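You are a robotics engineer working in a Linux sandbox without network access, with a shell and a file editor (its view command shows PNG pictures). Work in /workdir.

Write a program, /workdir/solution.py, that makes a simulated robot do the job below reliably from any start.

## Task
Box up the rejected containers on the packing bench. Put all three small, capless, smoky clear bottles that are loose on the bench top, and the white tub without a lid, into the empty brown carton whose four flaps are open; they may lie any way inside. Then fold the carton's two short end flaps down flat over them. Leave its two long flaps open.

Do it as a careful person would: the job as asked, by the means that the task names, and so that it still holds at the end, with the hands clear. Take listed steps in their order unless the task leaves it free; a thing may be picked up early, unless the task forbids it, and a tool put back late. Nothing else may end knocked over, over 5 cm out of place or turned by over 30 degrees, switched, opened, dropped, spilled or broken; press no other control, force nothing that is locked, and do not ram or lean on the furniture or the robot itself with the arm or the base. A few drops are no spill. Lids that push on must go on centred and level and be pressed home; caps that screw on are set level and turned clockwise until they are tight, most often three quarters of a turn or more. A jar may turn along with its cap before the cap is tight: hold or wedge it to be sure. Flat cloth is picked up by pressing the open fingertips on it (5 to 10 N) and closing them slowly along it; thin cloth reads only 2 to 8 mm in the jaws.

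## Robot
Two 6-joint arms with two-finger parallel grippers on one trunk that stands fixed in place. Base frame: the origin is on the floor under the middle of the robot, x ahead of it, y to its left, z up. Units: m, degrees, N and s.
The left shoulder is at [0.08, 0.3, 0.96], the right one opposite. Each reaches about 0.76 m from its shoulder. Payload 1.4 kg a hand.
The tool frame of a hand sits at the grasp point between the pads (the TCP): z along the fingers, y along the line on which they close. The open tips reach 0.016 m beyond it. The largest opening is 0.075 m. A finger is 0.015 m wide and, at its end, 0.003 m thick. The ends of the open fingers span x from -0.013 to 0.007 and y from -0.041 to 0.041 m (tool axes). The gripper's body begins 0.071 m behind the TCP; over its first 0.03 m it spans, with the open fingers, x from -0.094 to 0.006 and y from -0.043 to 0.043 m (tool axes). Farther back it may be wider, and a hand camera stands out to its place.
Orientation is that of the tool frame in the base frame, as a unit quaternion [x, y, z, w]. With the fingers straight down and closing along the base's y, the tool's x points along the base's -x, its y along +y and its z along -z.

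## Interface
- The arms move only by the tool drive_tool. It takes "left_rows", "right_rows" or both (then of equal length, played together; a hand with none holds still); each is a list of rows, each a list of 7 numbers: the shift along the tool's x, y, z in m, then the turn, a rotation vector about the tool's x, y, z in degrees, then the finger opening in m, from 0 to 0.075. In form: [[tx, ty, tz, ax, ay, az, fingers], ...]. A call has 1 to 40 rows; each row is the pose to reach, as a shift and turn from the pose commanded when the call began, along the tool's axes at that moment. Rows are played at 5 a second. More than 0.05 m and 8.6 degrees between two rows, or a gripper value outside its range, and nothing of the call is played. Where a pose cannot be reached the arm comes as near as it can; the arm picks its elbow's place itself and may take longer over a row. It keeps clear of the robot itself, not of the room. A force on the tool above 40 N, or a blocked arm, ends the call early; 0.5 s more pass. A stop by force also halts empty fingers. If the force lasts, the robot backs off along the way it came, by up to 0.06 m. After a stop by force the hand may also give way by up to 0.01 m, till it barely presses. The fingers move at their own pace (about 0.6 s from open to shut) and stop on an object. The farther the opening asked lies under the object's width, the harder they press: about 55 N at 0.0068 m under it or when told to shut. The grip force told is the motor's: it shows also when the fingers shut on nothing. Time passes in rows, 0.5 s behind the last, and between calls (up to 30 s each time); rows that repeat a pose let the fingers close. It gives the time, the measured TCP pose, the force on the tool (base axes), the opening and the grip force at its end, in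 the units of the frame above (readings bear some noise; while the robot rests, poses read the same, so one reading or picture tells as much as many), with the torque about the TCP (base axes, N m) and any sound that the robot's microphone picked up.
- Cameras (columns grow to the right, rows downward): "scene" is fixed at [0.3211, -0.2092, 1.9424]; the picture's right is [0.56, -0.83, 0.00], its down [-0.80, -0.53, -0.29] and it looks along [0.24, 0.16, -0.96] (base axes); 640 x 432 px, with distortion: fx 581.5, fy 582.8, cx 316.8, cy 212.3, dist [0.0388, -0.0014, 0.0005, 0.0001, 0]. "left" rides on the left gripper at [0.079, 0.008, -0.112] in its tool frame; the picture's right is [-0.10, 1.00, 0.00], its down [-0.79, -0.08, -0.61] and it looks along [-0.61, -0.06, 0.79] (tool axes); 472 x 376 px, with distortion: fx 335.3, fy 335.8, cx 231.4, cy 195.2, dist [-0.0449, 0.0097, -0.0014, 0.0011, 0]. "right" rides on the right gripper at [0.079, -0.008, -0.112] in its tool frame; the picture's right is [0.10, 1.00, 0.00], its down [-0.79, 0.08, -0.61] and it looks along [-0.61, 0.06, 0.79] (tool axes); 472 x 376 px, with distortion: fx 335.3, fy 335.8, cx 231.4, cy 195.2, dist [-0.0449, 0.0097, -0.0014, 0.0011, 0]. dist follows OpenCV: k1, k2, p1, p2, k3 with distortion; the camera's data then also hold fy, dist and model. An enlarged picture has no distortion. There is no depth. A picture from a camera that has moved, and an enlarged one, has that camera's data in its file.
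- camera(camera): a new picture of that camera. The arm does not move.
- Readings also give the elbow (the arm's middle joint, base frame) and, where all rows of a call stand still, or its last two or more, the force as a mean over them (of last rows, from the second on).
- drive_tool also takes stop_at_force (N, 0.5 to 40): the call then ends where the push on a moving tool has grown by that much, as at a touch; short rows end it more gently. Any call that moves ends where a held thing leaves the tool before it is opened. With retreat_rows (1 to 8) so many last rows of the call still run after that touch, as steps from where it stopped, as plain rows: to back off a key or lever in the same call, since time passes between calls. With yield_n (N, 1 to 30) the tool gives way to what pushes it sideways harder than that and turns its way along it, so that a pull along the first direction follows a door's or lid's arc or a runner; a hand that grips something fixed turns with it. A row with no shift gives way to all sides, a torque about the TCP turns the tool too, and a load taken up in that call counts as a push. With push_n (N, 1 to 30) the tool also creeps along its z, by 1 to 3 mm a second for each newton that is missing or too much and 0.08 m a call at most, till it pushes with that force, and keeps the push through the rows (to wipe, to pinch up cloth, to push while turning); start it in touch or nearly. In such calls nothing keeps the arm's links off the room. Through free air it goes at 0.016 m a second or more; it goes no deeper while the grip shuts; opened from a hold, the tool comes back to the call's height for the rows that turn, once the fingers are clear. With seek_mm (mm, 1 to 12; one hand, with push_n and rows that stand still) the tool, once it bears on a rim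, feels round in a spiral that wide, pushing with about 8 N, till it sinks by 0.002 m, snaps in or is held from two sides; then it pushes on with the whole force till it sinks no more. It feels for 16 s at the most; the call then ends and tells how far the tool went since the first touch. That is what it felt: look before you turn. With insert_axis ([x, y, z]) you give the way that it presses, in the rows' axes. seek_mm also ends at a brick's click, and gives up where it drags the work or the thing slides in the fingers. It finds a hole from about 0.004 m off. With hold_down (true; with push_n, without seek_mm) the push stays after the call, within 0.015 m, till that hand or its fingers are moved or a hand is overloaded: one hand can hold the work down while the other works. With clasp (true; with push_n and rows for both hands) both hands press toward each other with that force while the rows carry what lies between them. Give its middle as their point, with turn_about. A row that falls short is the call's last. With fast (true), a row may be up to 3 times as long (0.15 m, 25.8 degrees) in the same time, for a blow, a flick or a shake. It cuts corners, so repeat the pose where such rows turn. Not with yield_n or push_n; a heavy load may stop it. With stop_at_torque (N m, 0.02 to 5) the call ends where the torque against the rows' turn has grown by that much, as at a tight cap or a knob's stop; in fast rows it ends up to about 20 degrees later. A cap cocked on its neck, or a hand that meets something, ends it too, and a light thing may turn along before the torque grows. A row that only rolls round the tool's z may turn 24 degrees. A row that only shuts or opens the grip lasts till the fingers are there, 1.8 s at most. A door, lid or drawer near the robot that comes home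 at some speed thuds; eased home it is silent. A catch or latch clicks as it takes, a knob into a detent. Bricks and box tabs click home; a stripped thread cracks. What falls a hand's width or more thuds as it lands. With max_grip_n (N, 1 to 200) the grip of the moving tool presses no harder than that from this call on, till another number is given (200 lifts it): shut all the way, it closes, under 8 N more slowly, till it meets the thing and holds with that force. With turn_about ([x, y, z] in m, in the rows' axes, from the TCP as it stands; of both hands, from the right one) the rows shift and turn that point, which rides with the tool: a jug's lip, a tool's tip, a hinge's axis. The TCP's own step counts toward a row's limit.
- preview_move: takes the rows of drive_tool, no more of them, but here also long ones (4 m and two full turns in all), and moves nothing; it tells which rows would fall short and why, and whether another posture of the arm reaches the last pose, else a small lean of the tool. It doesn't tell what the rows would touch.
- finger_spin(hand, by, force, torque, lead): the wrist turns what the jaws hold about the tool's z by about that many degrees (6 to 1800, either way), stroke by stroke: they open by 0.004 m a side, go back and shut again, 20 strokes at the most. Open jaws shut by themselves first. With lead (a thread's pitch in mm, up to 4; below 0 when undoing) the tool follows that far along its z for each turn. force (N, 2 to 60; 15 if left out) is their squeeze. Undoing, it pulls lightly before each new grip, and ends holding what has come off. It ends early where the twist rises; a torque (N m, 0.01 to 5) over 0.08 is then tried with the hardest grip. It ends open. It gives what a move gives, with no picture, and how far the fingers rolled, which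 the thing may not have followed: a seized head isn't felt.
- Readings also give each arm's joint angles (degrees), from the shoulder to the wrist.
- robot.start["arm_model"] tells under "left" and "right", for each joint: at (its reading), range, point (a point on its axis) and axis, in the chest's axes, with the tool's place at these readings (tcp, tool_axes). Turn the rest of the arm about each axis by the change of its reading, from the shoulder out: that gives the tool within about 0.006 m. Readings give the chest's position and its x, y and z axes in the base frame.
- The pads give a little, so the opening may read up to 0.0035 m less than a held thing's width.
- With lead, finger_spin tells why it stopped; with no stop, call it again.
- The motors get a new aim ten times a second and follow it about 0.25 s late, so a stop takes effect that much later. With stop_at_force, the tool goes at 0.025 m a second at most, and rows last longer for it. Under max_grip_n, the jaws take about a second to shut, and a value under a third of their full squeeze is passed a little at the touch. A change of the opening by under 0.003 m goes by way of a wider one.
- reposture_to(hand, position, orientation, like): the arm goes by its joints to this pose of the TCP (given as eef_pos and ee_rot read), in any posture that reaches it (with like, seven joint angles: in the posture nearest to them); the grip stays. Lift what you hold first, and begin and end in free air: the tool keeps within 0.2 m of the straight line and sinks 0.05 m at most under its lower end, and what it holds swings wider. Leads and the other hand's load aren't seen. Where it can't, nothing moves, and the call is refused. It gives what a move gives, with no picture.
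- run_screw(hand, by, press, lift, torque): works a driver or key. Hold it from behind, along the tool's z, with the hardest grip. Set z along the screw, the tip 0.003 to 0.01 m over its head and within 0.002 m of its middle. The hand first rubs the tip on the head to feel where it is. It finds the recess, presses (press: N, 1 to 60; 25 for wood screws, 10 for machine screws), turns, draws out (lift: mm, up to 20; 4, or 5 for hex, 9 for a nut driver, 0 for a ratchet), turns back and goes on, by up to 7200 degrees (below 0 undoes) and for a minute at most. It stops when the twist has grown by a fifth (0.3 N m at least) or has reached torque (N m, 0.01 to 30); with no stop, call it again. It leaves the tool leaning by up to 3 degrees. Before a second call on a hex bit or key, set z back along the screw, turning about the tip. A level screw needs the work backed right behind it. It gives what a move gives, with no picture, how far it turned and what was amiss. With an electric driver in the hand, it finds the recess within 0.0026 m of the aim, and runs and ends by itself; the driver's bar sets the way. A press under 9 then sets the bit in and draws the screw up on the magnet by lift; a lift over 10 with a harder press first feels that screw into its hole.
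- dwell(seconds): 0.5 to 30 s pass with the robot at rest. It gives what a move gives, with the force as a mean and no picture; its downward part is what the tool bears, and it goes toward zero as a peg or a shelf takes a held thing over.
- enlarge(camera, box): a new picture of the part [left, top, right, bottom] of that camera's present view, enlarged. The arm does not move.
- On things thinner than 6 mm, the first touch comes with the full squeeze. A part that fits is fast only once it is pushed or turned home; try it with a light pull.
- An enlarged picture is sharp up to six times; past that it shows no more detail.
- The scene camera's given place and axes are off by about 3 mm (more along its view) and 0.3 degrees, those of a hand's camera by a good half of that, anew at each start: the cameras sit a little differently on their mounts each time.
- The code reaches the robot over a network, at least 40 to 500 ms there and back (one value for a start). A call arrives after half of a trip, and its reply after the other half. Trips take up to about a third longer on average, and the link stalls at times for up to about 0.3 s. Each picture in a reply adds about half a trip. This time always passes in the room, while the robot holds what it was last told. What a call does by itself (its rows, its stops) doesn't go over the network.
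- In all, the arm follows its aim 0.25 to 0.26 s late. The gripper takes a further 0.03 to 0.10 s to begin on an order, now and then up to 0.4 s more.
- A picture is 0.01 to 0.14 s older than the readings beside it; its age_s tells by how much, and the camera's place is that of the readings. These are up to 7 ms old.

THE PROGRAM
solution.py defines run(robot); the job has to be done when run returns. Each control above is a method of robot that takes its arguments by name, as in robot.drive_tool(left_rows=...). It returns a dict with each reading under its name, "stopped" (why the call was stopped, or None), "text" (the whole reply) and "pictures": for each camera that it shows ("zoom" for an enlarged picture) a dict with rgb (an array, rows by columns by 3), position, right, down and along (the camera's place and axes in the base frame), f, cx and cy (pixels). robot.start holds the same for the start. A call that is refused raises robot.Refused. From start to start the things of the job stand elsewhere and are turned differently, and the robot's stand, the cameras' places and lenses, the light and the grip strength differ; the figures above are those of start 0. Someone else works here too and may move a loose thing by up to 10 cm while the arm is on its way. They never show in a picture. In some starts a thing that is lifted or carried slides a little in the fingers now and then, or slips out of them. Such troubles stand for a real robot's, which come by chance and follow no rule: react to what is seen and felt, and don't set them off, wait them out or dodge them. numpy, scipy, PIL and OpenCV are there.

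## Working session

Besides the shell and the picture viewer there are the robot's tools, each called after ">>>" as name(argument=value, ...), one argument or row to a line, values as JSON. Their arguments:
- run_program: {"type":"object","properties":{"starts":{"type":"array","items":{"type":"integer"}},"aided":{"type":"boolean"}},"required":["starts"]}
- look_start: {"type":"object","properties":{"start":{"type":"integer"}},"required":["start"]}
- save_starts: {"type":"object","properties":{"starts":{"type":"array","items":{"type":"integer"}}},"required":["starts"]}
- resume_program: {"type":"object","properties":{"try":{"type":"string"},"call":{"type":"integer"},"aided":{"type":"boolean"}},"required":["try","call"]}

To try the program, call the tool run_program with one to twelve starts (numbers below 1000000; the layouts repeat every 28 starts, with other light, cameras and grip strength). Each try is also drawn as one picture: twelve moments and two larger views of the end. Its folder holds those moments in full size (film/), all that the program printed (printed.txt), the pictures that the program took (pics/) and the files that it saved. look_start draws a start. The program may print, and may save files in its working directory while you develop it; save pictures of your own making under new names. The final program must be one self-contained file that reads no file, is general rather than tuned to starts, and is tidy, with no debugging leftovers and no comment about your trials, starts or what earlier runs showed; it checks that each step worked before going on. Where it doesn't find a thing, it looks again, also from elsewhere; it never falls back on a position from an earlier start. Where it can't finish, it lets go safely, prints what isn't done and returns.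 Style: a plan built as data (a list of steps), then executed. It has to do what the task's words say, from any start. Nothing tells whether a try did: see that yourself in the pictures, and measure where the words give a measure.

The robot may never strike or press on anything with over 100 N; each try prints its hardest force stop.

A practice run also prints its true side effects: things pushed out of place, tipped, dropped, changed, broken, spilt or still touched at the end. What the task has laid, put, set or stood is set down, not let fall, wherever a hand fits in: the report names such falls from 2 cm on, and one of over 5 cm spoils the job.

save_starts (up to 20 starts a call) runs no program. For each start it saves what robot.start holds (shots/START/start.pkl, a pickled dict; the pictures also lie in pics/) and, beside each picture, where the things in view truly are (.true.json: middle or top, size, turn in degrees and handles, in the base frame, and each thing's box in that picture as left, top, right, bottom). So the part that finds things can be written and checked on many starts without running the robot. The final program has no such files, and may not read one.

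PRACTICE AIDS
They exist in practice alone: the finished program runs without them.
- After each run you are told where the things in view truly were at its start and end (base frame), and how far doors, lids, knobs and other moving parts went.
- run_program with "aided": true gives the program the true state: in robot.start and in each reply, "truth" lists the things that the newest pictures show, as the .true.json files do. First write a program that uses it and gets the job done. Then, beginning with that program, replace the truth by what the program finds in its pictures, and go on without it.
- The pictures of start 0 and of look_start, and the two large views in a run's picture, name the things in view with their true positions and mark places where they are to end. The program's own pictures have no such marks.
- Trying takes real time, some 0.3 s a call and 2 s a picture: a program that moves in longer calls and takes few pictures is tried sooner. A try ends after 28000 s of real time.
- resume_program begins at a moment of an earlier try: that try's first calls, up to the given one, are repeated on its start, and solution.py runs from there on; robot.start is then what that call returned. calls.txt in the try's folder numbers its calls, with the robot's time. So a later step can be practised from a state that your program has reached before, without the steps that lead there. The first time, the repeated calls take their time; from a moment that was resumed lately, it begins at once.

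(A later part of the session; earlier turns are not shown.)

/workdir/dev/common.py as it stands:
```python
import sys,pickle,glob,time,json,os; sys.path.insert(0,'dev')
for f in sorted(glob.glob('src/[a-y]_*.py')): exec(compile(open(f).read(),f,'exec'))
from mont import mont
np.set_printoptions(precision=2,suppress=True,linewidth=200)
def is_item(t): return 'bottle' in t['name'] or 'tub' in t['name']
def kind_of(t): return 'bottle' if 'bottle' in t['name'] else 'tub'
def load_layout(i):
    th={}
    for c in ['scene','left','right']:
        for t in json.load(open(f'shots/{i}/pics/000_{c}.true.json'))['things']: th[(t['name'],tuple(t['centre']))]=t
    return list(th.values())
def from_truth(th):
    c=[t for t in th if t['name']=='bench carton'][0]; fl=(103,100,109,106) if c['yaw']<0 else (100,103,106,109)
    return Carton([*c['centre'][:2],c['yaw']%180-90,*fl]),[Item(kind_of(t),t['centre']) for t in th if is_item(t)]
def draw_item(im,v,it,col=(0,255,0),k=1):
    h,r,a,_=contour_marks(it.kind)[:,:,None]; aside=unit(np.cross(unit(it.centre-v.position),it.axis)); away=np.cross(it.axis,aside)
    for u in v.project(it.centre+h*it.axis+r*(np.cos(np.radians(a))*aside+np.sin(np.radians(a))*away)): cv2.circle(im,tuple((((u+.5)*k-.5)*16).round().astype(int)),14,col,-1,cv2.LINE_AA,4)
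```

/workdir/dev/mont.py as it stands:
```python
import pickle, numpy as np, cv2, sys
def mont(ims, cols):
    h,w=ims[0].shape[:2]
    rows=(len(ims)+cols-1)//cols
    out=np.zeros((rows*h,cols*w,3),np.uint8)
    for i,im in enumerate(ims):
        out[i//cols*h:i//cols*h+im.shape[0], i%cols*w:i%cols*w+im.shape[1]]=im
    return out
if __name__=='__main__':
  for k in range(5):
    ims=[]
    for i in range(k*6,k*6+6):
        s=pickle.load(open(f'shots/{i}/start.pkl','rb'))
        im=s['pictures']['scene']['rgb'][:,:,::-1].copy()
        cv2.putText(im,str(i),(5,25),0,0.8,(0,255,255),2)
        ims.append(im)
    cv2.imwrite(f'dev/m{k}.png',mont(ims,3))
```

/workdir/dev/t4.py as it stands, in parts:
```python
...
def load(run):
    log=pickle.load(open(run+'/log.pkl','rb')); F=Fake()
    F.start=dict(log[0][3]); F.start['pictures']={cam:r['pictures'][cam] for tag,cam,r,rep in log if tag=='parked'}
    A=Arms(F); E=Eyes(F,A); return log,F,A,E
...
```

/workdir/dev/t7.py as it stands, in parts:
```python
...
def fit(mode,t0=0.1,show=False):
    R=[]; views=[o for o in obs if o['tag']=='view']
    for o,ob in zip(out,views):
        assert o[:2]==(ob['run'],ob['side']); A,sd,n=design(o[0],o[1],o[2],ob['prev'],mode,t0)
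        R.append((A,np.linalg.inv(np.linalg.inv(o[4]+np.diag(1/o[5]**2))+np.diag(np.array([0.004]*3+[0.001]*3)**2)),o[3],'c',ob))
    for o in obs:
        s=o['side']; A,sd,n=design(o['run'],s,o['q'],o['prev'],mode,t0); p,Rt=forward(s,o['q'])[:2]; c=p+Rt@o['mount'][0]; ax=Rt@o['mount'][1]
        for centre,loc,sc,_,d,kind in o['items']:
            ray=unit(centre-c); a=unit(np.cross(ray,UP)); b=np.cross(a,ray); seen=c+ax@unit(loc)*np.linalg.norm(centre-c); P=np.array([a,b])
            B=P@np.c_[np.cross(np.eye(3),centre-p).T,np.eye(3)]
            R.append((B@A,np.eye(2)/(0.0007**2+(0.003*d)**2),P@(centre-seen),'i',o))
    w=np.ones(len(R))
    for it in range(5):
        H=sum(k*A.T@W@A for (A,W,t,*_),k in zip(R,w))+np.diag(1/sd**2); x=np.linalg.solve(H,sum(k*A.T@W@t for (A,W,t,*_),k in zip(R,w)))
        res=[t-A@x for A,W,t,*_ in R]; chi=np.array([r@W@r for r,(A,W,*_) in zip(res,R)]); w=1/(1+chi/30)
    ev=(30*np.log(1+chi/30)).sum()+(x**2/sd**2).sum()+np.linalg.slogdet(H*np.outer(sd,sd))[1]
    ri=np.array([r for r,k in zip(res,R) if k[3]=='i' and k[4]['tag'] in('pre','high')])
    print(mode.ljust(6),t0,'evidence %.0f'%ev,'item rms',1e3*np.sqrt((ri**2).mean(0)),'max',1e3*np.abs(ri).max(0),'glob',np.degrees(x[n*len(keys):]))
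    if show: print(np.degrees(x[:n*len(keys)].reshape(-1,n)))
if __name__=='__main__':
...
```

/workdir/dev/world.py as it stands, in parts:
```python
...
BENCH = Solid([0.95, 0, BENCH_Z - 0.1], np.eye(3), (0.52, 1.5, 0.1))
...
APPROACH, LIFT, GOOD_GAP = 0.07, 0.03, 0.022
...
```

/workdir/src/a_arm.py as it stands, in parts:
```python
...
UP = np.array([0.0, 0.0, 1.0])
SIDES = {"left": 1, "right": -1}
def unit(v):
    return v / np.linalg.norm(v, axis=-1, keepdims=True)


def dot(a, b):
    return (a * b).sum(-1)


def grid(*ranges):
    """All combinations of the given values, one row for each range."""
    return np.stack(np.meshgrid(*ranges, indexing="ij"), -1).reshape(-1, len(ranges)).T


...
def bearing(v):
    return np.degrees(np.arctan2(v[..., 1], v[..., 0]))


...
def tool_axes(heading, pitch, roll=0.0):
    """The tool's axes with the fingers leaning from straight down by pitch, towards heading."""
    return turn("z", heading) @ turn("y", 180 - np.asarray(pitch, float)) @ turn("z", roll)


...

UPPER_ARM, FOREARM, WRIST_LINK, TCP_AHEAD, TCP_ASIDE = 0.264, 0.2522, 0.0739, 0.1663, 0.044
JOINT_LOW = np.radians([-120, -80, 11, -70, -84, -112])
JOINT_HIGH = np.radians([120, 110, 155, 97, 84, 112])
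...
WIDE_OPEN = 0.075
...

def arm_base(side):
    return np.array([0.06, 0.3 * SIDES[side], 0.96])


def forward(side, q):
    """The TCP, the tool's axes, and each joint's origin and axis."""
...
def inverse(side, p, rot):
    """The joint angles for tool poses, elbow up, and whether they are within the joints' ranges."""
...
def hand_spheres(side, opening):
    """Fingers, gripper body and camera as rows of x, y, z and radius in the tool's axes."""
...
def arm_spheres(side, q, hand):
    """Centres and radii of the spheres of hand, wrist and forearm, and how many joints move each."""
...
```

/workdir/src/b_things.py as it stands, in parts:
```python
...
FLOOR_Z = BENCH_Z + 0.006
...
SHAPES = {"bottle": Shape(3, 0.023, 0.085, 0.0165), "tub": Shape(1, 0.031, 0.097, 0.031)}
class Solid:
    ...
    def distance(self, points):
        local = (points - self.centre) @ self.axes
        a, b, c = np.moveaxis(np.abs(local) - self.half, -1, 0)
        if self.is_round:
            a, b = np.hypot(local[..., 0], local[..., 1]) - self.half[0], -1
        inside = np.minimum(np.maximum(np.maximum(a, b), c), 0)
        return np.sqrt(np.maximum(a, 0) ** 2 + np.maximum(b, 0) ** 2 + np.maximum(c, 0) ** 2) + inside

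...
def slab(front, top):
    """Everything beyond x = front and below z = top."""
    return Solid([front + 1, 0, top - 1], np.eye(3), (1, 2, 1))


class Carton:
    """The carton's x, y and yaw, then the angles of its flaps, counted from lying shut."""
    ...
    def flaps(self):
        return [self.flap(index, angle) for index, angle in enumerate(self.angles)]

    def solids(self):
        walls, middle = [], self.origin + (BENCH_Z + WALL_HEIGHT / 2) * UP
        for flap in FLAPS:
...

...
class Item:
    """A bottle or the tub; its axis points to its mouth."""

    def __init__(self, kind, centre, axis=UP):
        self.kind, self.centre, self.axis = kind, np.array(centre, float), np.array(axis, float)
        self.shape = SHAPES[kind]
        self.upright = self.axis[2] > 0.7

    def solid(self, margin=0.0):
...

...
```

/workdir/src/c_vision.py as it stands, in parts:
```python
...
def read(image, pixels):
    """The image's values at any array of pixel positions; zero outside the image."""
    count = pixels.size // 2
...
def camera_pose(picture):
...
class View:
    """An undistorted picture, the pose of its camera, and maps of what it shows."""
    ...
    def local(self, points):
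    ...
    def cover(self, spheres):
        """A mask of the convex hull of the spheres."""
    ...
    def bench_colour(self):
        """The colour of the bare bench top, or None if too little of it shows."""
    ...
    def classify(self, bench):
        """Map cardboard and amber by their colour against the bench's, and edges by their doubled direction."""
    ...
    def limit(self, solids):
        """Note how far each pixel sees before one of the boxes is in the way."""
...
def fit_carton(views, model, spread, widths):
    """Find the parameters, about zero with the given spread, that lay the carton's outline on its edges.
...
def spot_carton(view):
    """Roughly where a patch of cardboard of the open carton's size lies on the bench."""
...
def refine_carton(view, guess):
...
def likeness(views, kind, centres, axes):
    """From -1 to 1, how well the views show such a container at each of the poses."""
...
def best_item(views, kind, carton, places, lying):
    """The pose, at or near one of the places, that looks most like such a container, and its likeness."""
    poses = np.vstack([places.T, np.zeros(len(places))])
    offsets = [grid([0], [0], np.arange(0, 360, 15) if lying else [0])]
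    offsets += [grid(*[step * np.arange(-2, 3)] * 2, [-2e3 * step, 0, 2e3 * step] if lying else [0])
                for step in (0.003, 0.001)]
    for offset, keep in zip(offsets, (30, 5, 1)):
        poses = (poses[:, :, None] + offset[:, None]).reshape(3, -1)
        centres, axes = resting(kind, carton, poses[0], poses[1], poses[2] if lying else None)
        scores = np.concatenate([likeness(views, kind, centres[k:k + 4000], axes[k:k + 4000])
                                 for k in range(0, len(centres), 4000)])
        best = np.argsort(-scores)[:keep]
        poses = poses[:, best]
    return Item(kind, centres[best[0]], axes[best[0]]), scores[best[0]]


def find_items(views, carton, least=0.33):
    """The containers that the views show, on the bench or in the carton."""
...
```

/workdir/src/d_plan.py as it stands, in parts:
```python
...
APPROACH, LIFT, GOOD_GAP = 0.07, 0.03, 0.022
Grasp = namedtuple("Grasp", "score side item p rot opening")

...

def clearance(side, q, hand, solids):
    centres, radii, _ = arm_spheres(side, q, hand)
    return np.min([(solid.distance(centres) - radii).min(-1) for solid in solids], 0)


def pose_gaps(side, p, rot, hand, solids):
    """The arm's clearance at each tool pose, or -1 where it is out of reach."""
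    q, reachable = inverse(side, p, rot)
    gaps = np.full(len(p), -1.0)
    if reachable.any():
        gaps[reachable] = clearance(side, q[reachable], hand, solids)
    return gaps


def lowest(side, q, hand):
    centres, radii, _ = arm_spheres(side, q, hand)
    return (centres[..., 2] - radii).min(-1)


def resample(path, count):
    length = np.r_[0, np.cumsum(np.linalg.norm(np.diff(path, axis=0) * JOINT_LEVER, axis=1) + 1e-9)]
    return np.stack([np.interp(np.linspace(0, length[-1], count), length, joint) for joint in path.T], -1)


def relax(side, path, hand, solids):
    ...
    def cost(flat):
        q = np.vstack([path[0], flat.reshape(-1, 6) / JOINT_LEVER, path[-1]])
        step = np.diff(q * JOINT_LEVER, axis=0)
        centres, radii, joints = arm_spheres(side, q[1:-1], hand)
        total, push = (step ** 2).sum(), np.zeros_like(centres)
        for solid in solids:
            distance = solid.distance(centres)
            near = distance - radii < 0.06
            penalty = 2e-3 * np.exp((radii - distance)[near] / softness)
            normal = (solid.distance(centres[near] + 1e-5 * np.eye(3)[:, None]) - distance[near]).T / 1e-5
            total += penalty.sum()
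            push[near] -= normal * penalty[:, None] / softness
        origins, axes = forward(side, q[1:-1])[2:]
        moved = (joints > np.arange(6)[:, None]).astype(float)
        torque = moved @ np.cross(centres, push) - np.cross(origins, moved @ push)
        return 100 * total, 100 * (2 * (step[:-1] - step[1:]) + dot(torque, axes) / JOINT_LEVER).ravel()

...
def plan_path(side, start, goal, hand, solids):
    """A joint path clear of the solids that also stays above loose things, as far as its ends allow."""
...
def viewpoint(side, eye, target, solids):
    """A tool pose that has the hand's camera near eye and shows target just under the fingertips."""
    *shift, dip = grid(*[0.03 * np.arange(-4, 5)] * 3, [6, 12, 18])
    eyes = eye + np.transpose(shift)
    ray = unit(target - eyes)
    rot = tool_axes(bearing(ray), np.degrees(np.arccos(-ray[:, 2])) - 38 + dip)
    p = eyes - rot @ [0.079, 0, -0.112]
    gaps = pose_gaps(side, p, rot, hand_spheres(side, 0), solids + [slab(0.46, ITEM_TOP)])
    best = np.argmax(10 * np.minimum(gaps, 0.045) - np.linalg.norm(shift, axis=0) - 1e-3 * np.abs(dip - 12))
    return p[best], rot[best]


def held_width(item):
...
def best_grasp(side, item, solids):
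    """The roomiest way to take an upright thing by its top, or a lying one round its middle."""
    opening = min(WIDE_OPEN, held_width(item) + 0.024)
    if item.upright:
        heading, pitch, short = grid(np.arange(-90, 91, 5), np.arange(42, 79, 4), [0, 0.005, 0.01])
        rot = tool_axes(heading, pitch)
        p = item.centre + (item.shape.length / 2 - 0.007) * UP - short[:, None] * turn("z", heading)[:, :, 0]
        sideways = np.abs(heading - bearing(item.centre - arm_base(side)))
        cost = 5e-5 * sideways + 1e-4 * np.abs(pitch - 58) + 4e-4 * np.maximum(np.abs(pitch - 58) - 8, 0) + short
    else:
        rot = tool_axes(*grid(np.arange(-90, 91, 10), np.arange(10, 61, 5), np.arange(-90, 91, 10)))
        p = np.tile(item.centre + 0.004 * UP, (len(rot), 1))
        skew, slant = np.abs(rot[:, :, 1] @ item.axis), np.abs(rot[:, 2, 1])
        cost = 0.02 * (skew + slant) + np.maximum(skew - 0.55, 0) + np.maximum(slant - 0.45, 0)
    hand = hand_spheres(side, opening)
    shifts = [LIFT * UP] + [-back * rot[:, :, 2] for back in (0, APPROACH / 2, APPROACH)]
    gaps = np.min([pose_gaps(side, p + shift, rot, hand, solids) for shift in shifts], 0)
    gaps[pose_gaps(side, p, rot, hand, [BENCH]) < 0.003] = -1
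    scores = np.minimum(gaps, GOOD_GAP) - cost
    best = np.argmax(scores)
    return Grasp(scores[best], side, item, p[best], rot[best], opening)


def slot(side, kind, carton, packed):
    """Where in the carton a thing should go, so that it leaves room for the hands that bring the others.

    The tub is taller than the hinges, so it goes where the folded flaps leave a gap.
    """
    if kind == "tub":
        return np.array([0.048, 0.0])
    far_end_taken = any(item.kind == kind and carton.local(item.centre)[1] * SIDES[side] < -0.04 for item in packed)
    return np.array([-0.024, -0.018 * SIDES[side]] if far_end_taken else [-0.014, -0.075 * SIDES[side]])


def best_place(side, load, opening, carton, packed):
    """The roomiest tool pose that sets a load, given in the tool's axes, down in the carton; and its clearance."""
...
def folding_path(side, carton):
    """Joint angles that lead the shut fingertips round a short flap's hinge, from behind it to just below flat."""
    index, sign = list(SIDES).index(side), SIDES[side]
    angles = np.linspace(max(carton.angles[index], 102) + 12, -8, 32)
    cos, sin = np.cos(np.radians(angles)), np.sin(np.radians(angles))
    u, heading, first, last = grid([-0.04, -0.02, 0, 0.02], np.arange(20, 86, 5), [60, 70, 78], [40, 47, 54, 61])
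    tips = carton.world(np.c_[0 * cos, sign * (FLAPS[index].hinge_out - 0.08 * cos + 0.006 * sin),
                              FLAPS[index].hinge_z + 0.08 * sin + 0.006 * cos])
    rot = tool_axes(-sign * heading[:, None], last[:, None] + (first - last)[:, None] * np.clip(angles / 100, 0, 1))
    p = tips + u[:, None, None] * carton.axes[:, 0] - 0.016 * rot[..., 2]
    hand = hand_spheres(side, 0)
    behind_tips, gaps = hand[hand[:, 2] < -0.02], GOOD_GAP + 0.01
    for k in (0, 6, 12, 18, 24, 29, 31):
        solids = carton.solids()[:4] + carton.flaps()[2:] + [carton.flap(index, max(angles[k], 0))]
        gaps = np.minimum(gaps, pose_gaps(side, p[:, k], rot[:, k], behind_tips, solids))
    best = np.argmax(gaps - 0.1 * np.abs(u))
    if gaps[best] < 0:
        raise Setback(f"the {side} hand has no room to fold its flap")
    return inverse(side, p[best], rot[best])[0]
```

```bash
cd /workdir; sed -i "s/    if show: print(np.degrees(x\[:n\*len(keys)\].reshape(-1,n)))/    if show:\n        X=x[:n*len(keys)].reshape(-1,n); S=sd[:n]; print(np.where(np.isin(S,[0.002,0.004,0.003]),X*1e3,np.degrees(X)).round(1))/" dev/t7.py; OMP_NUM_THREADS=1 python3 dev/t7.py 'mXd!' 'mXYd!' mXdg mXdl mXdgl mXdE mXdb mXdS; python3 - <<'EOF'
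import pickle,glob
for r in sorted(glob.glob('runs/006_*')):
    rep=pickle.load(open(r+'/log.pkl','rb'))[0][3]; print(r,rep['chest position'],rep['chest axes'])
s=pickle.load(open('shots/0/start.pkl','rb')); print(s['arm_model']['left'])
EOF
```

```text
mXd    0.1 evidence 1502 item rms [0.79 0.74] max [2.55 2.54] glob [-0.13  0.    0.   -0.04 -0.02 -0.04]
[[-0.2  0.6 -0.1  3.6 -0.5  0.5 -0.5 -0.1  0.1  0.6 -2.8 -2.6 13.9  3.4 -2.5]
 [-0.5  0.1  0.2  0.4  1.3  1.   0.  -0.2  0.   2.4 -1.3 -2.3  2.6 -1.4  0.7]
 [-0.1  0.3  0.2 -0.2 -0.2 -0.4 -0.2 -0.1 -0.   1.4  0.2 -3.4 -2.3  1.5  2.2]
 [ 0.   0.1 -0.5  0.3 -0.5  0.4 -0.  -0.1  0.   2.2 -0.8 -3.9 -0.4  2.  -0.8]
 [-0.1  0.5 -0.5  1.  -0.4 -0.7 -0.3  0.  -0.   3.   0.4 -4.   0.8  2.2  0.5]
 [-0.1 -0.   0.4  0.3  0.7 -0.5  0.1 -0.1 -0.   1.5 -0.1 -2.3  2.8 -0.9  1.4]
 [-0.6  0.2 -0.3  0.4  1.5 -1.4 -0.3 -0.2  0.   0.1 -1.  -2.8 -0.5  0.4  0.9]
 [ 0.3  0.4 -0.   0.4 -1.2  1.   0.2 -0.3  0.   0.5  0.4 -1.8  1.1  0.6 -0.4]
 [-0.2 -0.2  0.1 -1.1  1.3 -1.7  0.  -0.2 -0.   0.6  0.2 -1.5 -5.4 -2.3  0.9]
 [ 0.2 -0.1 -0.1 -0.4 -0.6  1.6 -0.   0.1  0.  -0.5 -0.8  0.7 -1.6  0.7 -2. ]
 [ 0.8 -0.3  0.5  0.3 -2.2  3.3 -0.4 -0.   0.1  1.7 -0.9 -0.7  4.1  0.1  0.7]
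 [ 0.2 -0.1  0.5  1.1  0.1 -1.2  0.1  0.  -0.   2.3 -0.4 -2.6  5.9  0.  -0.1]]
mXYd   0.1 evidence 1479 item rms [0.75 0.71] max [2.25 2.35] glob [-0.12 -0.01 -0.   -0.03 -0.03 -0.04]
[[-0.1  0.6  0.   3.6 -0.8  0.3 -0.4  0.   0.   0.  -2.1 -2.5 13.1  2.7 -2.3  0.4 -0.7 -0.1]
 [-0.5  0.2  0.2  0.5  1.2  1.   0.  -0.1  0.   1.9 -1.2 -2.   2.7 -1.6  1.1  0.2 -0.3  0.2]
 [-0.2  0.5  0.1 -0.1 -0.3 -0.4  0.   0.  -0.   0.8  0.5 -3.3 -2.3  2.3  2.8  0.1 -0.5  0.2]
 [-0.   0.1 -0.4  0.4 -0.4  0.5 -0.  -0.1  0.   1.9 -1.1 -3.8 -0.3  2.2 -0.3 -0.2 -0.3  0.1]
 [-0.1  0.6 -0.5  1.  -0.5 -0.7 -0.2  0.1 -0.   2.7  0.5 -3.9  0.8  2.8  0.7  0.1 -0.2  0.2]
 [-0.1  0.   0.3  0.4  0.7 -0.5  0.  -0.  -0.   1.2 -0.  -2.4  3.  -1.2  1.4  0.1 -0.2 -0. ]
 [-0.5  0.2 -0.2  0.3  1.3 -1.6 -0.2 -0.1 -0.  -0.1 -0.5 -2.9 -0.8 -0.   1.3  0.3 -0.3 -0.1]
 [ 0.3  0.5 -0.1  0.7 -1.   1.2  0.  -0.1  0.   0.4 -0.5 -1.6  1.2  0.8 -0.5 -0.3 -0.6 -0.1]
 [-0.2 -0.1  0.1 -1.1  1.4 -1.9  0.  -0.1 -0.   0.2  0.3 -1.3 -5.5 -2.3  1.3 -0.1 -0.3 -0.1]
 [ 0.1 -0.1 -0.1 -0.3 -0.5  1.9 -0.1  0.1  0.1 -0.6 -1.6  0.9 -2.3  1.7 -2.  -0.3 -0.4  0.3]
 [ 0.7 -0.   0.3  0.5 -2.2  3.3 -0.2 -0.   0.   1.2  0.  -0.8  3.4  0.6  0.9  0.1 -0.6  0.2]
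 [ 0.1  0.   0.4  1.3  0.2 -1.1  0.   0.1 -0.   2.1 -0.5 -2.5  6.  -0.   0.3 -0.1 -0.3 -0. ]]
mXdg   0.1 evidence 1484 item rms [0.76 0.66] max [2.54 1.87] glob [ 0.    0.04  0.05  0.3   0.47  0.32 -0.12 -0.02  0.   -0.02 -0.02 -0.06]
mXdl   0.1 evidence 1489 item rms [0.75 0.68] max [2.42 2.16] glob [-0.12 -0.02 -0.01 -0.02 -0.03 -0.06 -0.14 -0.01  0.06 -0.1   0.15  0.03 -0.04]
mXdgl  0.1 evidence 1493 item rms [0.75 0.65] max [2.46 1.78] glob [ 0.    0.03  0.03  0.33  0.56  0.32 -0.11 -0.02  0.   -0.02 -0.02 -0.06 -0.1  -0.01  0.03  0.01  0.15  0.03  0.05]
mXdE   0.1 evidence 1658 item rms [0.68 0.51] max [2.26 1.23] glob [-0.11 -0.02 -0.   -0.03 -0.02 -0.05]
mXdb   0.1 evidence 1518 item rms [0.79 0.74] max [2.55 2.52] glob [ 0.    0.14  0.03  0.28  0.04  0.21 -0.13  0.    0.   -0.04 -0.02 -0.04]
mXdS   0.1 evidence 1646 item rms [0.69 0.53] max [2.34 1.26] glob [-0.11 -0.03 -0.01 -0.03 -0.01 -0.03]
runs/006_start0 [0.0, -0.0002, 0.96] [[1.0, 0.0, 0.0], [0.0, 1.0, 0.0], [0.0, 0.0, 1.0]]
runs/006_start1 [0.0, -0.0001, 0.9601] [[1.0, 0.0, 0.0], [0.0, 1.0, 0.0], [0.0, 0.0, 1.0]]
runs/006_start13 [-0.0, -0.0001, 0.9599] [[1.0, 0.0, 0.0], [0.0, 1.0, 0.0], [0.0, 0.0, 1.0]]
runs/006_start17 [0.0002, 0.0003, 0.96] [[1.0, 0.0, 0.0], [0.0, 1.0, 0.0], [0.0, 0.0, 1.0]]
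runs/006_start3 [0.0, 0.0001, 0.96] [[1.0, 0.0, 0.0], [0.0, 1.0, 0.0], [0.0, 0.0, 1.0]]
runs/006_start8 [0.0001, 0.0001, 0.9601] [[1.0, 0.0, 0.0], [0.0, 1.0, 0.0], [0.0, 0.0, 1.0]]
{'at': [0.19, 26.69, 0.0, 93.19, 59.48, 90.36, -0.26], 'range': [[-148.0, 173.0], [-88.0, 118.0], [0.0, 0.0], [2.0, 175.0], [-88.0, 88.0], [2.0, 178.0], [-118.0, 118.0]], 'point': [[0.06, 0.3, -0.0409], [0.08, 0.2999, 0.0], [0.08, 0.2999, 0.0], [0.1986, 0.2995, 0.2359], [0.4409, 0.2987, 0.1658], [0.4812, 0.2986, 0.0923], [0.4421, 0.299, 0.0565]], 'axis': [[0.0, 0.0, -1.0], [0.0033, 1.0, 0.0], [0.0, 0.0, 0.0], [0.0033, 1.0, 0.0], [0.0033, 1.0, 0.0], [0.9999, -0.0033, 0.0111], [-0.0111, -0.0062, 0.9999]], 'slides': [False, False, False, False, False, False, False], 'tcp': [0.3996, 0.3001, -0.0749], 'tool_axes': [[-0.9999, 0.0077, -0.0111], [0.0077, 1.0, 0.0063], [0.0111, 0.0062, -0.9999]]}
```

```bash
cd /workdir; cp -r src dev/src_old; python3 - <<'EOF'
s=open('src/a_arm.py').read()
head=s.split('def arm_base(side):')[0]
body='''class Arm:
    """An arm's kinematics. Its errors are the offsets of its six joint readings, then the shift of its base."""

    def __init__(self, side, errors=(0.0,) * 9):
        self.side, self.sign, self.offsets = side, SIDES[side], np.array(errors[:6])
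        self.base = np.array([0.06, 0.3 * self.sign, 0.96]) + errors[6:]

    def chain(self, q):
        """The TCP, the tool's axes, and each joint's origin and axis."""
        q = q + self.offsets
        c, s = np.cos(q[..., :1]), np.sin(q[..., :1])
        out, across = np.concatenate([c, s, 0 * c], -1), np.concatenate([-s, c, 0 * c], -1)
        lean = np.cumsum(q[..., 1:4], -1)[..., None]
        links = np.sin(lean) * out[..., None, :] + np.cos(lean) * UP
        shoulder = self.base + SHOULDER_OUT * out
        elbow = shoulder + UPPER_ARM * links[..., 0, :]
        knuckle = elbow + FOREARM * links[..., 1, :]
        wrist = knuckle + WRIST_LINK * links[..., 2, :]
        under = np.cross(across, links[..., 2, :])
        z = np.cos(q[..., 4:5]) * links[..., 2, :] + np.sin(q[..., 4:5]) * across
        x = np.cos(q[..., 5:]) * under + np.sin(q[..., 5:]) * np.cross(z, under)
        origins = np.stack([self.base + 0 * out, shoulder, elbow, knuckle, wrist, wrist], -2)
        axes = np.stack([UP + 0 * out, across, across, across, -under, z], -2)
        return wrist + TCP_AHEAD * z + TCP_ASIDE * x, np.stack([x, np.cross(z, x), z], -1), origins, axes

    def pose(self, q):
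        return self.chain(q)[:2]

    def joints(self, p, rot):
        """The joint angles for tool poses, elbow up."""
        x, z = rot[..., 0], rot[..., 2]
        wrist = p - TCP_AHEAD * z - TCP_ASIDE * x - self.base
        out = unit(wrist * [1, 1, 0])
        across = np.cross(UP, out)
        link = unit(z - dot(z, across)[..., None] * across)
        knuckle = wrist - WRIST_LINK * link - SHOULDER_OUT * out
        cosine = (dot(knuckle, knuckle) - UPPER_ARM ** 2 - FOREARM ** 2) / (2 * UPPER_ARM * FOREARM)
        elbow = np.arccos(np.clip(cosine, -1, 1))
        shoulder = (np.arctan2(dot(knuckle, out), knuckle[..., 2])
                    - np.arctan2(FOREARM * np.sin(elbow), UPPER_ARM + FOREARM * np.cos(elbow)))
        under = np.cross(across, link)
        return np.stack(np.broadcast_arrays(
            np.arctan2(out[..., 1], out[..., 0]), shoulder, elbow,
            np.arctan2(dot(link, out), link[..., 2]) % (2 * np.pi) - shoulder - elbow,
            np.arcsin(dot(z, across)), np.arctan2(dot(np.cross(under, x), z), dot(under, x))), -1) - self.offsets

    def hand(self, opening):
        """Fingers, gripper body and camera as spheres: rows of x, y, z and radius in the tool's axes."""
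        spheres = [(x, sign * (opening / 2 + thick - 0.002), z, 0.002) for sign in (-1, 1)
                   for z, back, thick in FINGER for x in np.linspace(0.005, back + 0.002, int(-back / 0.02) + 2)]
        spheres += [(x, y, -0.075, 0.012) for x in np.linspace(-0.004, -0.084, 5) for y in (-0.033, 0.033)]
        spheres += [(x, y, -0.075, 0.012) for x in (-0.004, -0.084) for y in (-0.011, 0.011)]
        spheres += [(-0.044, 0, z, 0.031) for z in np.linspace(-0.1, -0.17, 4)] + [(-0.08, 0, -0.098, 0.018)]
        spheres += [(x, 0.006 * self.sign, -0.121, 0.006) for x in np.linspace(0, 0.064, 5)]
        return np.array(spheres + [(0.086, 0.008 * self.sign, -0.12, 0.017)])

    def spheres(self, q, hand):
        """Centres and radii of the spheres of hand, wrist and forearm, and how many joints move each."""
        p, rot, origins, axes = self.chain(q)
        elbow, knuckle, wrist = (origins[..., k:k + 1, :] for k in (2, 3, 4))
        share = np.linspace(0, 1, 8)[:, None]
        centres = [p[..., None, :] + hand[:, :3] @ np.swapaxes(rot, -1, -2),
                   wrist + 0.052 * axes[..., 4:5, :], (wrist + knuckle) / 2, knuckle + share * (elbow - knuckle)]
        radii = np.r_[hand[:, 3], 0.036, 0.034, np.full(8, 0.033)]
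        return np.concatenate(centres, -2), radii, np.r_[np.full(len(hand), 6), 4, 4, np.full(8, 3)]

    def lowest(self, q, hand):
        centres, radii, _ = self.spheres(q, hand)
        return (centres[..., 2] - radii).min(-1)

    def clearance(self, q, hand, solids):
        centres, radii, _ = self.spheres(q, hand)
        return np.min([(solid.distance(centres) - radii).min(-1) for solid in solids], 0)

    def gaps(self, p, rot, hand, solids):
        """The clearance at each tool pose, or -1 where it is out of reach."""
        q, gaps = self.joints(p, rot), np.full(len(p), -1.0)
        reachable = ((q >= JOINT_LOW) & (q <= JOINT_HIGH)).all(-1)
        if reachable.any():
            gaps[reachable] = self.clearance(q[reachable], hand, solids)
        return gaps
'''
head=head.replace("UPPER_ARM, FOREARM, WRIST_LINK, TCP_AHEAD, TCP_ASIDE = 0.264, 0.2522, 0.0739, 0.1663, 0.044","SHOULDER_OUT, UPPER_ARM, FOREARM, WRIST_LINK, TCP_AHEAD, TCP_ASIDE = 0.02, 0.264, 0.2522, 0.0739, 0.1663, 0.044")
open('src/a_arm.py','w').write(head+body)

s=open('src/d_plan.py').read()
a=s.index('def clearance('); b=s.index('def resample(')
s=s[:a]+s[b:]
for x,y in [('pose_gaps(side, ','arm.gaps('),('clearance(side, ','arm.clearance('),('lowest(side, ','arm.lowest('),('arm_spheres(side, ','arm.spheres('),('hand_spheres(side, ','arm.hand('),
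  ('forward(side, q[1:-1])[2:]','arm.chain(q[1:-1])[2:]'),('inverse(side, p[best], rot[best])[0]','arm.joints(p[best], rot[best])'),('arm_base(side)','arm.base'),('list(SIDES).index(side), SIDES[side]','list(SIDES).index(arm.side), arm.sign'),('SIDES[side]','arm.sign'),('{side}','{arm.side}'),('(side, ','(arm, '),('score side item','score arm item'),('[best], side, item','[best], arm, item')]:
    s=s.replace(x,y)
open('src/d_plan.py','w').write(s)
EOF
grep -n "side" src/d_plan.py
cat > src/e_robot.py <<'EOF'


# ---------------------------------------------------------------- the robot

JOINT_PLAY = np.radians([0.18, 0.55, 0.5, 0.42, 0.36, 0.31])
# How far off these may be: the joint readings, the arm's base, and the turn and place of the camera on its mount.
ERROR_SPREAD = np.r_[np.radians([0.6, 0.6, 0.6, 1.8, 1.8, 1.8]), 0.007, 0.005, 0.003, [0.004] * 3, [0.002] * 3]
MAX_ROWS, GRIP_FORCE = 40, 15


class Hand:
    """One side of the robot: what it was last told and last read, and the errors of its arm and camera."""

    def __init__(self, side, start):
        self.side, self.nominal, self.arm = side, Arm(side), Arm(side)
        self.errors, self.opening, self.aim = np.zeros(len(ERROR_SPREAD)), WIDE_OPEN, None
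        self.q = self.width = None
        self.note(start)
        (p, rot), (position, axes) = self.nominal.pose(self.q), camera_pose(start["pictures"][side])
        self.mount = (position - p) @ rot, rot.T @ axes

    def note(self, reply):
        rot = Rotation.from_quat(reply[self.side + "_ee_rot"]).as_matrix()
        self.q = self.nominal.joints(np.array(reply[self.side + "_eef_pos"]), rot)
        self.width = reply[self.side + "_opening"]

    def correct(self, errors):
        self.errors, self.arm = errors, Arm(self.side, errors[:9])

    def pose(self):
        return self.arm.pose(self.q)

    def camera(self, q, errors):
        p, rot = Arm(self.side, errors[:9]).pose(q)
        twist = Rotation.from_rotvec(errors[9:12]).as_matrix()
        return p + rot @ (self.mount[0] + errors[12:]), rot @ twist @ self.mount[1]
EOF
cat > dev/t4.py <<'EOF'
exec(open('dev/common.py').read())
def hview(H,r,rep,bench={}):
    H.note(rep); v=View(r['pictures'][H.side],*H.camera(H.q,H.errors)); p,rot=H.pose()
    for sign in (-1, 1):
        finger = np.array([(x, sign * (H.width / 2 + y), z) for z, back, thick in FINGER for x in (0.006, back) for y in (0, thick)])
        v.clear[v.cover(np.c_[p + finger @ rot.T, np.full(len(finger), 0.0015)])] = 0
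    v.clear[-75:] = 0; b=v.bench_colour()
    if b is not None: bench[H.side]=b
    v.classify(bench.get(H.side,BENCH_COLOUR)); return v
def calibrate(H,C,looks,spread=ERROR_SPREAD):
    def model(p):
        corners=Carton(C.state+np.r_[0,0,0,p[:4]]).corners()
        return [(corners-c)@a for c,a in [H.camera(q,p[4:]) for q,v in looks]]
    ch,sup=fit_carton([v for q,v in looks],model,np.r_[[1.5]*4,spread],(25,16,10,6,4,2.5,1.5,1.2))
    H.correct(ch[4:]); return Carton(C.state+np.r_[0,0,0,ch[:4]]),sup
def sight(v,it):
    ray=unit(it.centre-v.position); a=unit(np.cross(ray,UP)); b=np.cross(a,ray); c=it.centre
    for step,m in((0.002,10),(0.0005,4)):
        i,j=grid(*[step*np.arange(-m,m+1)]*2); cs=c+i[:,None]*a+j[:,None]*b; sc=likeness([v],it.kind,cs,np.tile(UP,(len(cs),1))); c=cs[sc.argmax()]
    i,j,k=grid(0.0005*np.arange(-3,4),0.0005*np.arange(-3,4),0.002*np.arange(-10,11)); cs=c+i[:,None]*a+j[:,None]*b+k[:,None]*ray; s2=likeness([v],it.kind,cs,np.tile(UP,(len(cs),1)))
    return np.r_[(c-it.centre)@np.c_[a,b],k[s2.argmax()]],sc.max()
if __name__=='__main__':
  allr=[]
  for run in sys.argv[2:]:
    log=pickle.load(open(run+'/log.pkl','rb')); start=dict(log[0][3]); start['pictures']={cam:r['pictures'][cam] for tag,cam,r,rep in log if tag=='parked'}
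    Ct,items=from_truth(log[0][2]['truth']); pic=start['pictures']['scene']; v=View(pic,*camera_pose(pic)); bench=v.bench_colour(); v.classify(bench); C=spot_carton(v)
    Z=[]
    for tag,cam,r,rep in log:
        if tag in('carton','tile'): z=r['pictures']['zoom']; Z.append(View(z,*camera_pose(z))); Z[-1].classify(bench)
    C,sup=refine_carton(Z[0],C); found=find_items(Z,C,0.36)
    for side in SIDES:
        H=Hand(side,start); looks=[]
        for k,(tag,cam,r,rep) in enumerate([l for l in log if l[0]=='view' and l[1]==side]):
            if k in eval(sys.argv[1]): v=hview(H,r,rep); looks.append((H.q,v))
        C2,sup=calibrate(H,C,looks); print(run[-2:],side[0],'%.2f'%sup.mean(),(H.errors[6:9]*1e3).round(),end='')
        for tag,cam,r,rep in log:
            if tag=='pre' and cam==side:
                v=hview(H,r,rep); v.limit(C2.solids()); p,R=H.pose(); it=min(found,key=lambda i:np.linalg.norm(i.centre-p-0.08*R[:,2]))
                d,sc=sight(v,it); print('  ',it.kind[0],'%.2f'%sc,(d*1e3).round(),end=''); allr.append(d)
        print()
  print('rms',1e3*np.sqrt((np.array(allr)**2).mean(0)),'mean',1e3*np.mean(allr,0))
EOF
OMP_NUM_THREADS=1 python3 dev/t4.py "range(10)" runs/006_* & OMP_NUM_THREADS=1 python3 dev/t4.py "[3,4,5,6,7]" runs/006_* > dev/a.txt; wait; cat dev/a.txt
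```

```text
65:        raise Setback(f"the {arm.side} arm has no clear way")
92:        sideways = np.abs(heading - bearing(item.centre - arm.base))
93:        cost = 5e-5 * sideways + 1e-4 * np.abs(pitch - 58) + 4e-4 * np.maximum(np.abs(pitch - 58) - 8, 0) + short
155:    index, sign = list(SIDES).index(arm.side), arm.sign
170:        raise Setback(f"the {arm.side} hand has no room to fold its flap")
t0 l 0.66 [11. -0. -0.]   b 0.63 [-1.  2.  0.]   t 0.53 [-7. -2.  0.]
t0 r 0.64 [ 2. -4.  2.]   b 0.57 [-1.  5.  4.]   b 0.63 [ 4.  1. -4.]
t1 l 0.66 [-2.  3.  2.]   b 0.54 [1. 1. 6.]   t 0.40 [-2.  2.  0.]
t1 r 0.55 [2. 2. 2.]   b 0.31 [ 3. 16.  8.]   b 0.63 [-5.  2. -6.]
13 l 0.69 [ 5. -7. -3.]   b 0.53 [ 0.  2. -4.]   t 0.58 [ 1.  1. -2.]
13 r 0.59 [ 9. -9.  3.]   b 0.59 [-3.  1.  4.]   b 0.67 [-1.  2.  2.]
17 l 0.67 [ 2. -5.  2.]   b 0.51 [-5. -1. -4.]   t 0.64 [ 0.  0. -2.]
17 r 0.53 [ 3. -5. -0.]   b 0.54 [2. 1. 2.]   b 0.61 [-1.  0. -4.]
t3 l 0.69 [-8.  3.  4.]   b 0.56 [1. 1. 4.]   t 0.46 [ 2.  2. -6.]
t3 r 0.57 [-6.  1. -3.]   b 0.57 [ 2. -0.  4.]   b 0.60 [5. 1. 6.]
t8 l 0.68 [3. 2. 4.]   b 0.55 [-1.  0. -4.]   t 0.51 [-3.  0.  2.]
t8 r 0.48 [ 9. -0.  0.]   b 0.64 [ 4.  1. -2.]
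rms [3.02 3.73 4.04] mean [-0.22  1.72  0.17]
t0 l 0.62 [13.  0. -1.]   b 0.62 [-2.  3.  4.]   t 0.53 [-6. -2.  2.]
t0 r 0.65 [ 1. -6. -0.]   b 0.56 [-1.  3.  6.]   b 0.63 [ 3.  1. -2.]
t1 l 0.63 [-4.  2.  2.]   b 0.54 [0. 1. 4.]   t 0.40 [-4.  1.  0.]
t1 r 0.55 [-1.  2.  3.]   b 0.30 [ 7. 17.  8.]   b 0.63 [-0.  3. -6.]
13 l 0.69 [ 4. -5. -2.]   b 0.53 [ 0.  3. -4.]   t 0.58 [3. 1. 0.]
13 r 0.57 [ 9. -9.  2.]   b 0.58 [-4.  2.  6.]   b 0.66 [-3.  4.  4.]
17 l 0.68 [ 2. -4.  0.]   b 0.50 [-6. -0. -2.]   t 0.63 [-0.  0. -4.]
17 r 0.51 [ 2. -1. -1.]   b 0.54 [3. 6. 2.]   b 0.61 [-1.  3. -6.]
t3 l 0.71 [-6.  3.  3.]   b 0.56 [1. 4. 4.]   t 0.45 [ 3.  5. -4.]
t3 r 0.66 [-7.  1. -1.]   b 0.57 [ 2. -1.  4.]   b 0.60 [6. 2. 4.]
t8 l 0.70 [ 3. -1.  5.]   b 0.55 [-0.  0. -8.]   t 0.50 [-4. -1.  0.]
t8 r 0.49 [11.  1. -0.]   b 0.64 [ 4.  3. -2.]
rms [3.4  4.29 4.35] mean [0.04 2.46 0.43]
```

```bash
cd /workdir; python3 - <<'EOF'
s=open('src/b_things.py').read()
s=s.replace('''    def __init__(self, kind, centre, axis=UP):
        self.kind, self.centre, self.axis = kind, np.array(centre, float), np.array(axis, float)
        self.shape = SHAPES[kind]
        self.upright = self.axis[2] > 0.7
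''','''    def __init__(self, kind, centre, axis=UP, upright=True):
        self.kind, self.shape, self.upright = kind, SHAPES[kind], upright
        self.centre, self.axis = np.array(centre, float), np.array(axis, float)

    def moved(self, shift, rot=np.eye(3)):
        return Item(self.kind, shift + rot @ self.centre, rot @ self.axis, self.upright)
''')
open('src/b_things.py','w').write(s)
s=open('src/c_vision.py').read()
s=s.replace("return Item(kind, centres[best[0]], axes[best[0]]), scores[best[0]]","return Item(kind, centres[best[0]], axes[best[0]], not lying), scores[best[0]]")
open('src/c_vision.py','w').write(s)
EOF
cat > dev/t3.py <<'EOF'
exec(open('dev/common.py').read())
def hp(R):
    z=R[:,2]; return '%d/%d'%(round(float(bearing(z))),round(np.degrees(np.arccos(-z[2]))))
ARMS={s:Arm(s) for s in SIDES}
for i in map(int,sys.argv[1:]):
  C,loose=from_truth(load_layout(i)); packed=[]; t=time.time(); out=''
  try:
    while loose:
        side=lambda it:"left" if C.local(it.centre)[1]>0 else "right"
        S=lambda it:C.solids()+[k.solid() for k in loose+packed if k is not it]+[slab(max(0.76,it.centre[0]+0.06),0.935)]
        G=[best_grasp(ARMS[side(it)],it,S(it)) for it in loose]
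        wait=lambda g:g.item.kind=='bottle' and slot(g.arm,'bottle',C,packed)[0]<-0.02 and len({side(k) for k in loose if k.kind=='bottle'})>1
        g=max(G,key=lambda g:g.score-0.02*wait(g)); it=g.item; a=g.arm; park=a.joints(np.array([0.27,0.4*a.sign,1.0]),tool_axes(10*a.sign,25))
        op=min(0.075,held_width(it)+0.018); load=it.moved(-g.p@g.rot,g.rot.T); p,R,gap=best_place(a,load,op,C,packed)
        c=p+R@load.centre; drop=a.lowest(a.joints(p,R),load.spheres())-FLOOR_Z; c[2]=FLOOR_Z+it.shape.length/2
        gg=a.gaps(g.p[None],g.rot[None],a.hand(g.opening),S(it))[0]
        out+=' | %s%s %2d %s>%2d %s d%d t%d'%(a.side[0],it.kind[0],min(gg*1e3,99),hp(g.rot),gap*1e3,(C.local(c)[:2]*1e3).round().astype(int).tolist(),drop*1e3,np.degrees(np.arccos((R@load.axis)[2])))
        for q0,q1,H,ob in((park,a.joints(g.p-APPROACH*g.rot[:,2],g.rot),a.hand(g.opening),[it.solid()]),(a.joints(g.p+LIFT*UP,g.rot),a.joints(p+LIFT*UP,R),np.r_[a.hand(held_width(it)),load.spheres()],[]),(a.joints(p+LIFT*UP,R),park,a.hand(op),[Item(it.kind,c).solid()])):
            path=plan_path(a,q0,q1,H,S(it)[:-1]+[BENCH]+ob); out+=' %d'%(1e3*a.clearance(path,H,C.solids()).min())
        loose.remove(it); packed.append(Item(it.kind,c))
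    for a in ARMS.values():
        q=folding_path(a,C); out+=' F%d'%(1e3*a.clearance(q,a.hand(0),C.flaps()[2:]).min())
  except Setback as e: out+=str(e)
  print(i,out.replace(', ',','),'%.0fs'%(time.time()-t),flush=True)
EOF
export OMP_NUM_THREADS=1; python3 dev/t3.py 0 6 8 9 12 13 17 > dev/a.txt & python3 dev/t3.py 19 23 24 25 26 27 > dev/b.txt; wait; cat dev/a.txt dev/b.txt
```

```text
0  | lt 99 15/58>21 [44,-1] d0 t7 270 22 23 | rb 87 -10/58>23 [-14,75] d0 t11 80 37 28 | lb 23 -65/62>14 [-16,-75] d10 t0 78 16 16 | rb 24 45/70>11 [-27,17] d0 t6 64 11 11 F50 F51 4s
6  | lt 56 5/58>21 [43,1] d0 t6 112 23 24 | lb 39 -5/58>22 [-14,-75] d0 t13 43 37 26 | rb 71 -5/58>17 [-16,77] d6 t4 94 21 21 | rb 11 65/66>11 [-26,18] d0 t8 67 13 13 F53 F53 4s
8  | rb 29 -5/58>31 [-14,75] d0 t0 70 36 25 | lt 99 15/58>21 [42,3] d1 t4 205 24 24 | lb 22 -20/62>18 [-16,-78] d0 t10 61 22 22 | rb 13 70/66>10 [-26,18] d0 t10 73 11 11 F51 F50 4s
9  | lt 99 10/58>22 [42,0] d0 t6 130 24 25 | rb 47 0/58>21 [-14,76] d6 t10 104 35 25 | lb 23 -35/66>18 [-15,-78] d2 t11 53 21 21 | rb 99 -10/58>11 [-25,17] d0 t7 166 15 15 F49 F50 4s
12  | lb 28 -10/58>21 [-11,-72] d1 t2 43 22 22 | lt 99 10/58>22 [43,-2] d0 t6 165 23 24 | rb 78 -15/58>20 [-13,76] d0 t10 144 26 26 | rb 22 50/58>11 [-26,19] d0 t5 63 16 16 F48 F29 4s
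13  | rb 66 0/58> 9 [-19,67] d0 t4 97 15 15 | lb 38 5/62> 9 [-20,-68] d4 t1 100 16 16 | rb 38 5/58> 9 [-26,14] d2 t0 49 10 10 | lt 22 -45/62>18 [45,2] d0 t5 71 21 21 F30 F30 4s
17  | lb 38 5/58>25 [-14,-75] d0 t0 107 38 25 | rb 23 55/62>17 [-14,75] d1 t3 80 17 17 | lt 23 -65/66>21 [35,4] d0 t4 83 23 23 | rb 15 65/66> 9 [-35,17] d0 t7 70 10 10 F53 F53 4s
19  | rb 36 5/58> 9 [-19,67] d0 t4 40 15 15 | lt 99 10/58>20 [43,1] d0 t6 163 21 21 | lb 23 -20/62> 7 [-16,-71] d1 t1 43 16 16 | rb 55 -15/58> 9 [-26,14] d0 t2 199 10 10 F30 F30 4s
23  | lb 29 0/58>11 [-18,-70] d6 t7 58 26 25 | lt 47 10/58>22 [44,-1] d4 t7 134 22 25 | rb 61 -15/58> 6 [-14,74] d2 t5 240 13 13 | rb 15 55/70>10 [-26,18] d2 t5 66 10 10 F30 F30 4s
24  | rb 99 -15/58>13 [-23,45] d3 t2 226 21 21 | lt 34 0/58>21 [41,0] d0 t3 45 24 24 | lb 38 5/58>13 [-14,-75] d0 t4 81 14 14 | rb 41 0/58> 0 [-23,1] d0 t1 86the right arm has no clear way 4s
25  | rb 86 0/58>22 [-13,74] d0 t0 86 28 25 | lt 20 -35/66>21 [39,5] d0 t7 222 22 22 | lb 38 5/58>19 [-12,-75] d0 t11 119 25 25 | rb 98 -15/58>10 [-27,18] d0 t7 190 15 15 F53 F53 4s
26  | lt 34 10/58>22 [42,0] d0 t5 159 25 25 | lb 33 -5/58>19 [-15,-73] d8 t10 41 34 25 | rb 73 0/58>16 [-12,77] d1 t6 77 18 18 | rb 41 0/58>11 [-26,18] d0 t7 68 16 16 F34 F30 4s
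27  | rb 46 -5/58>22 [-14,75] d0 t0 60 29 26 | lt 59 -5/58>21 [40,2] d0 t0 79 25 25 | lb 22 -25/62>16 [-19,-83] d5 t2 70 18 18 | rb 19 75/66> 9 [-28,18] d0 t4 79 10 10 F32 F51 4s
```

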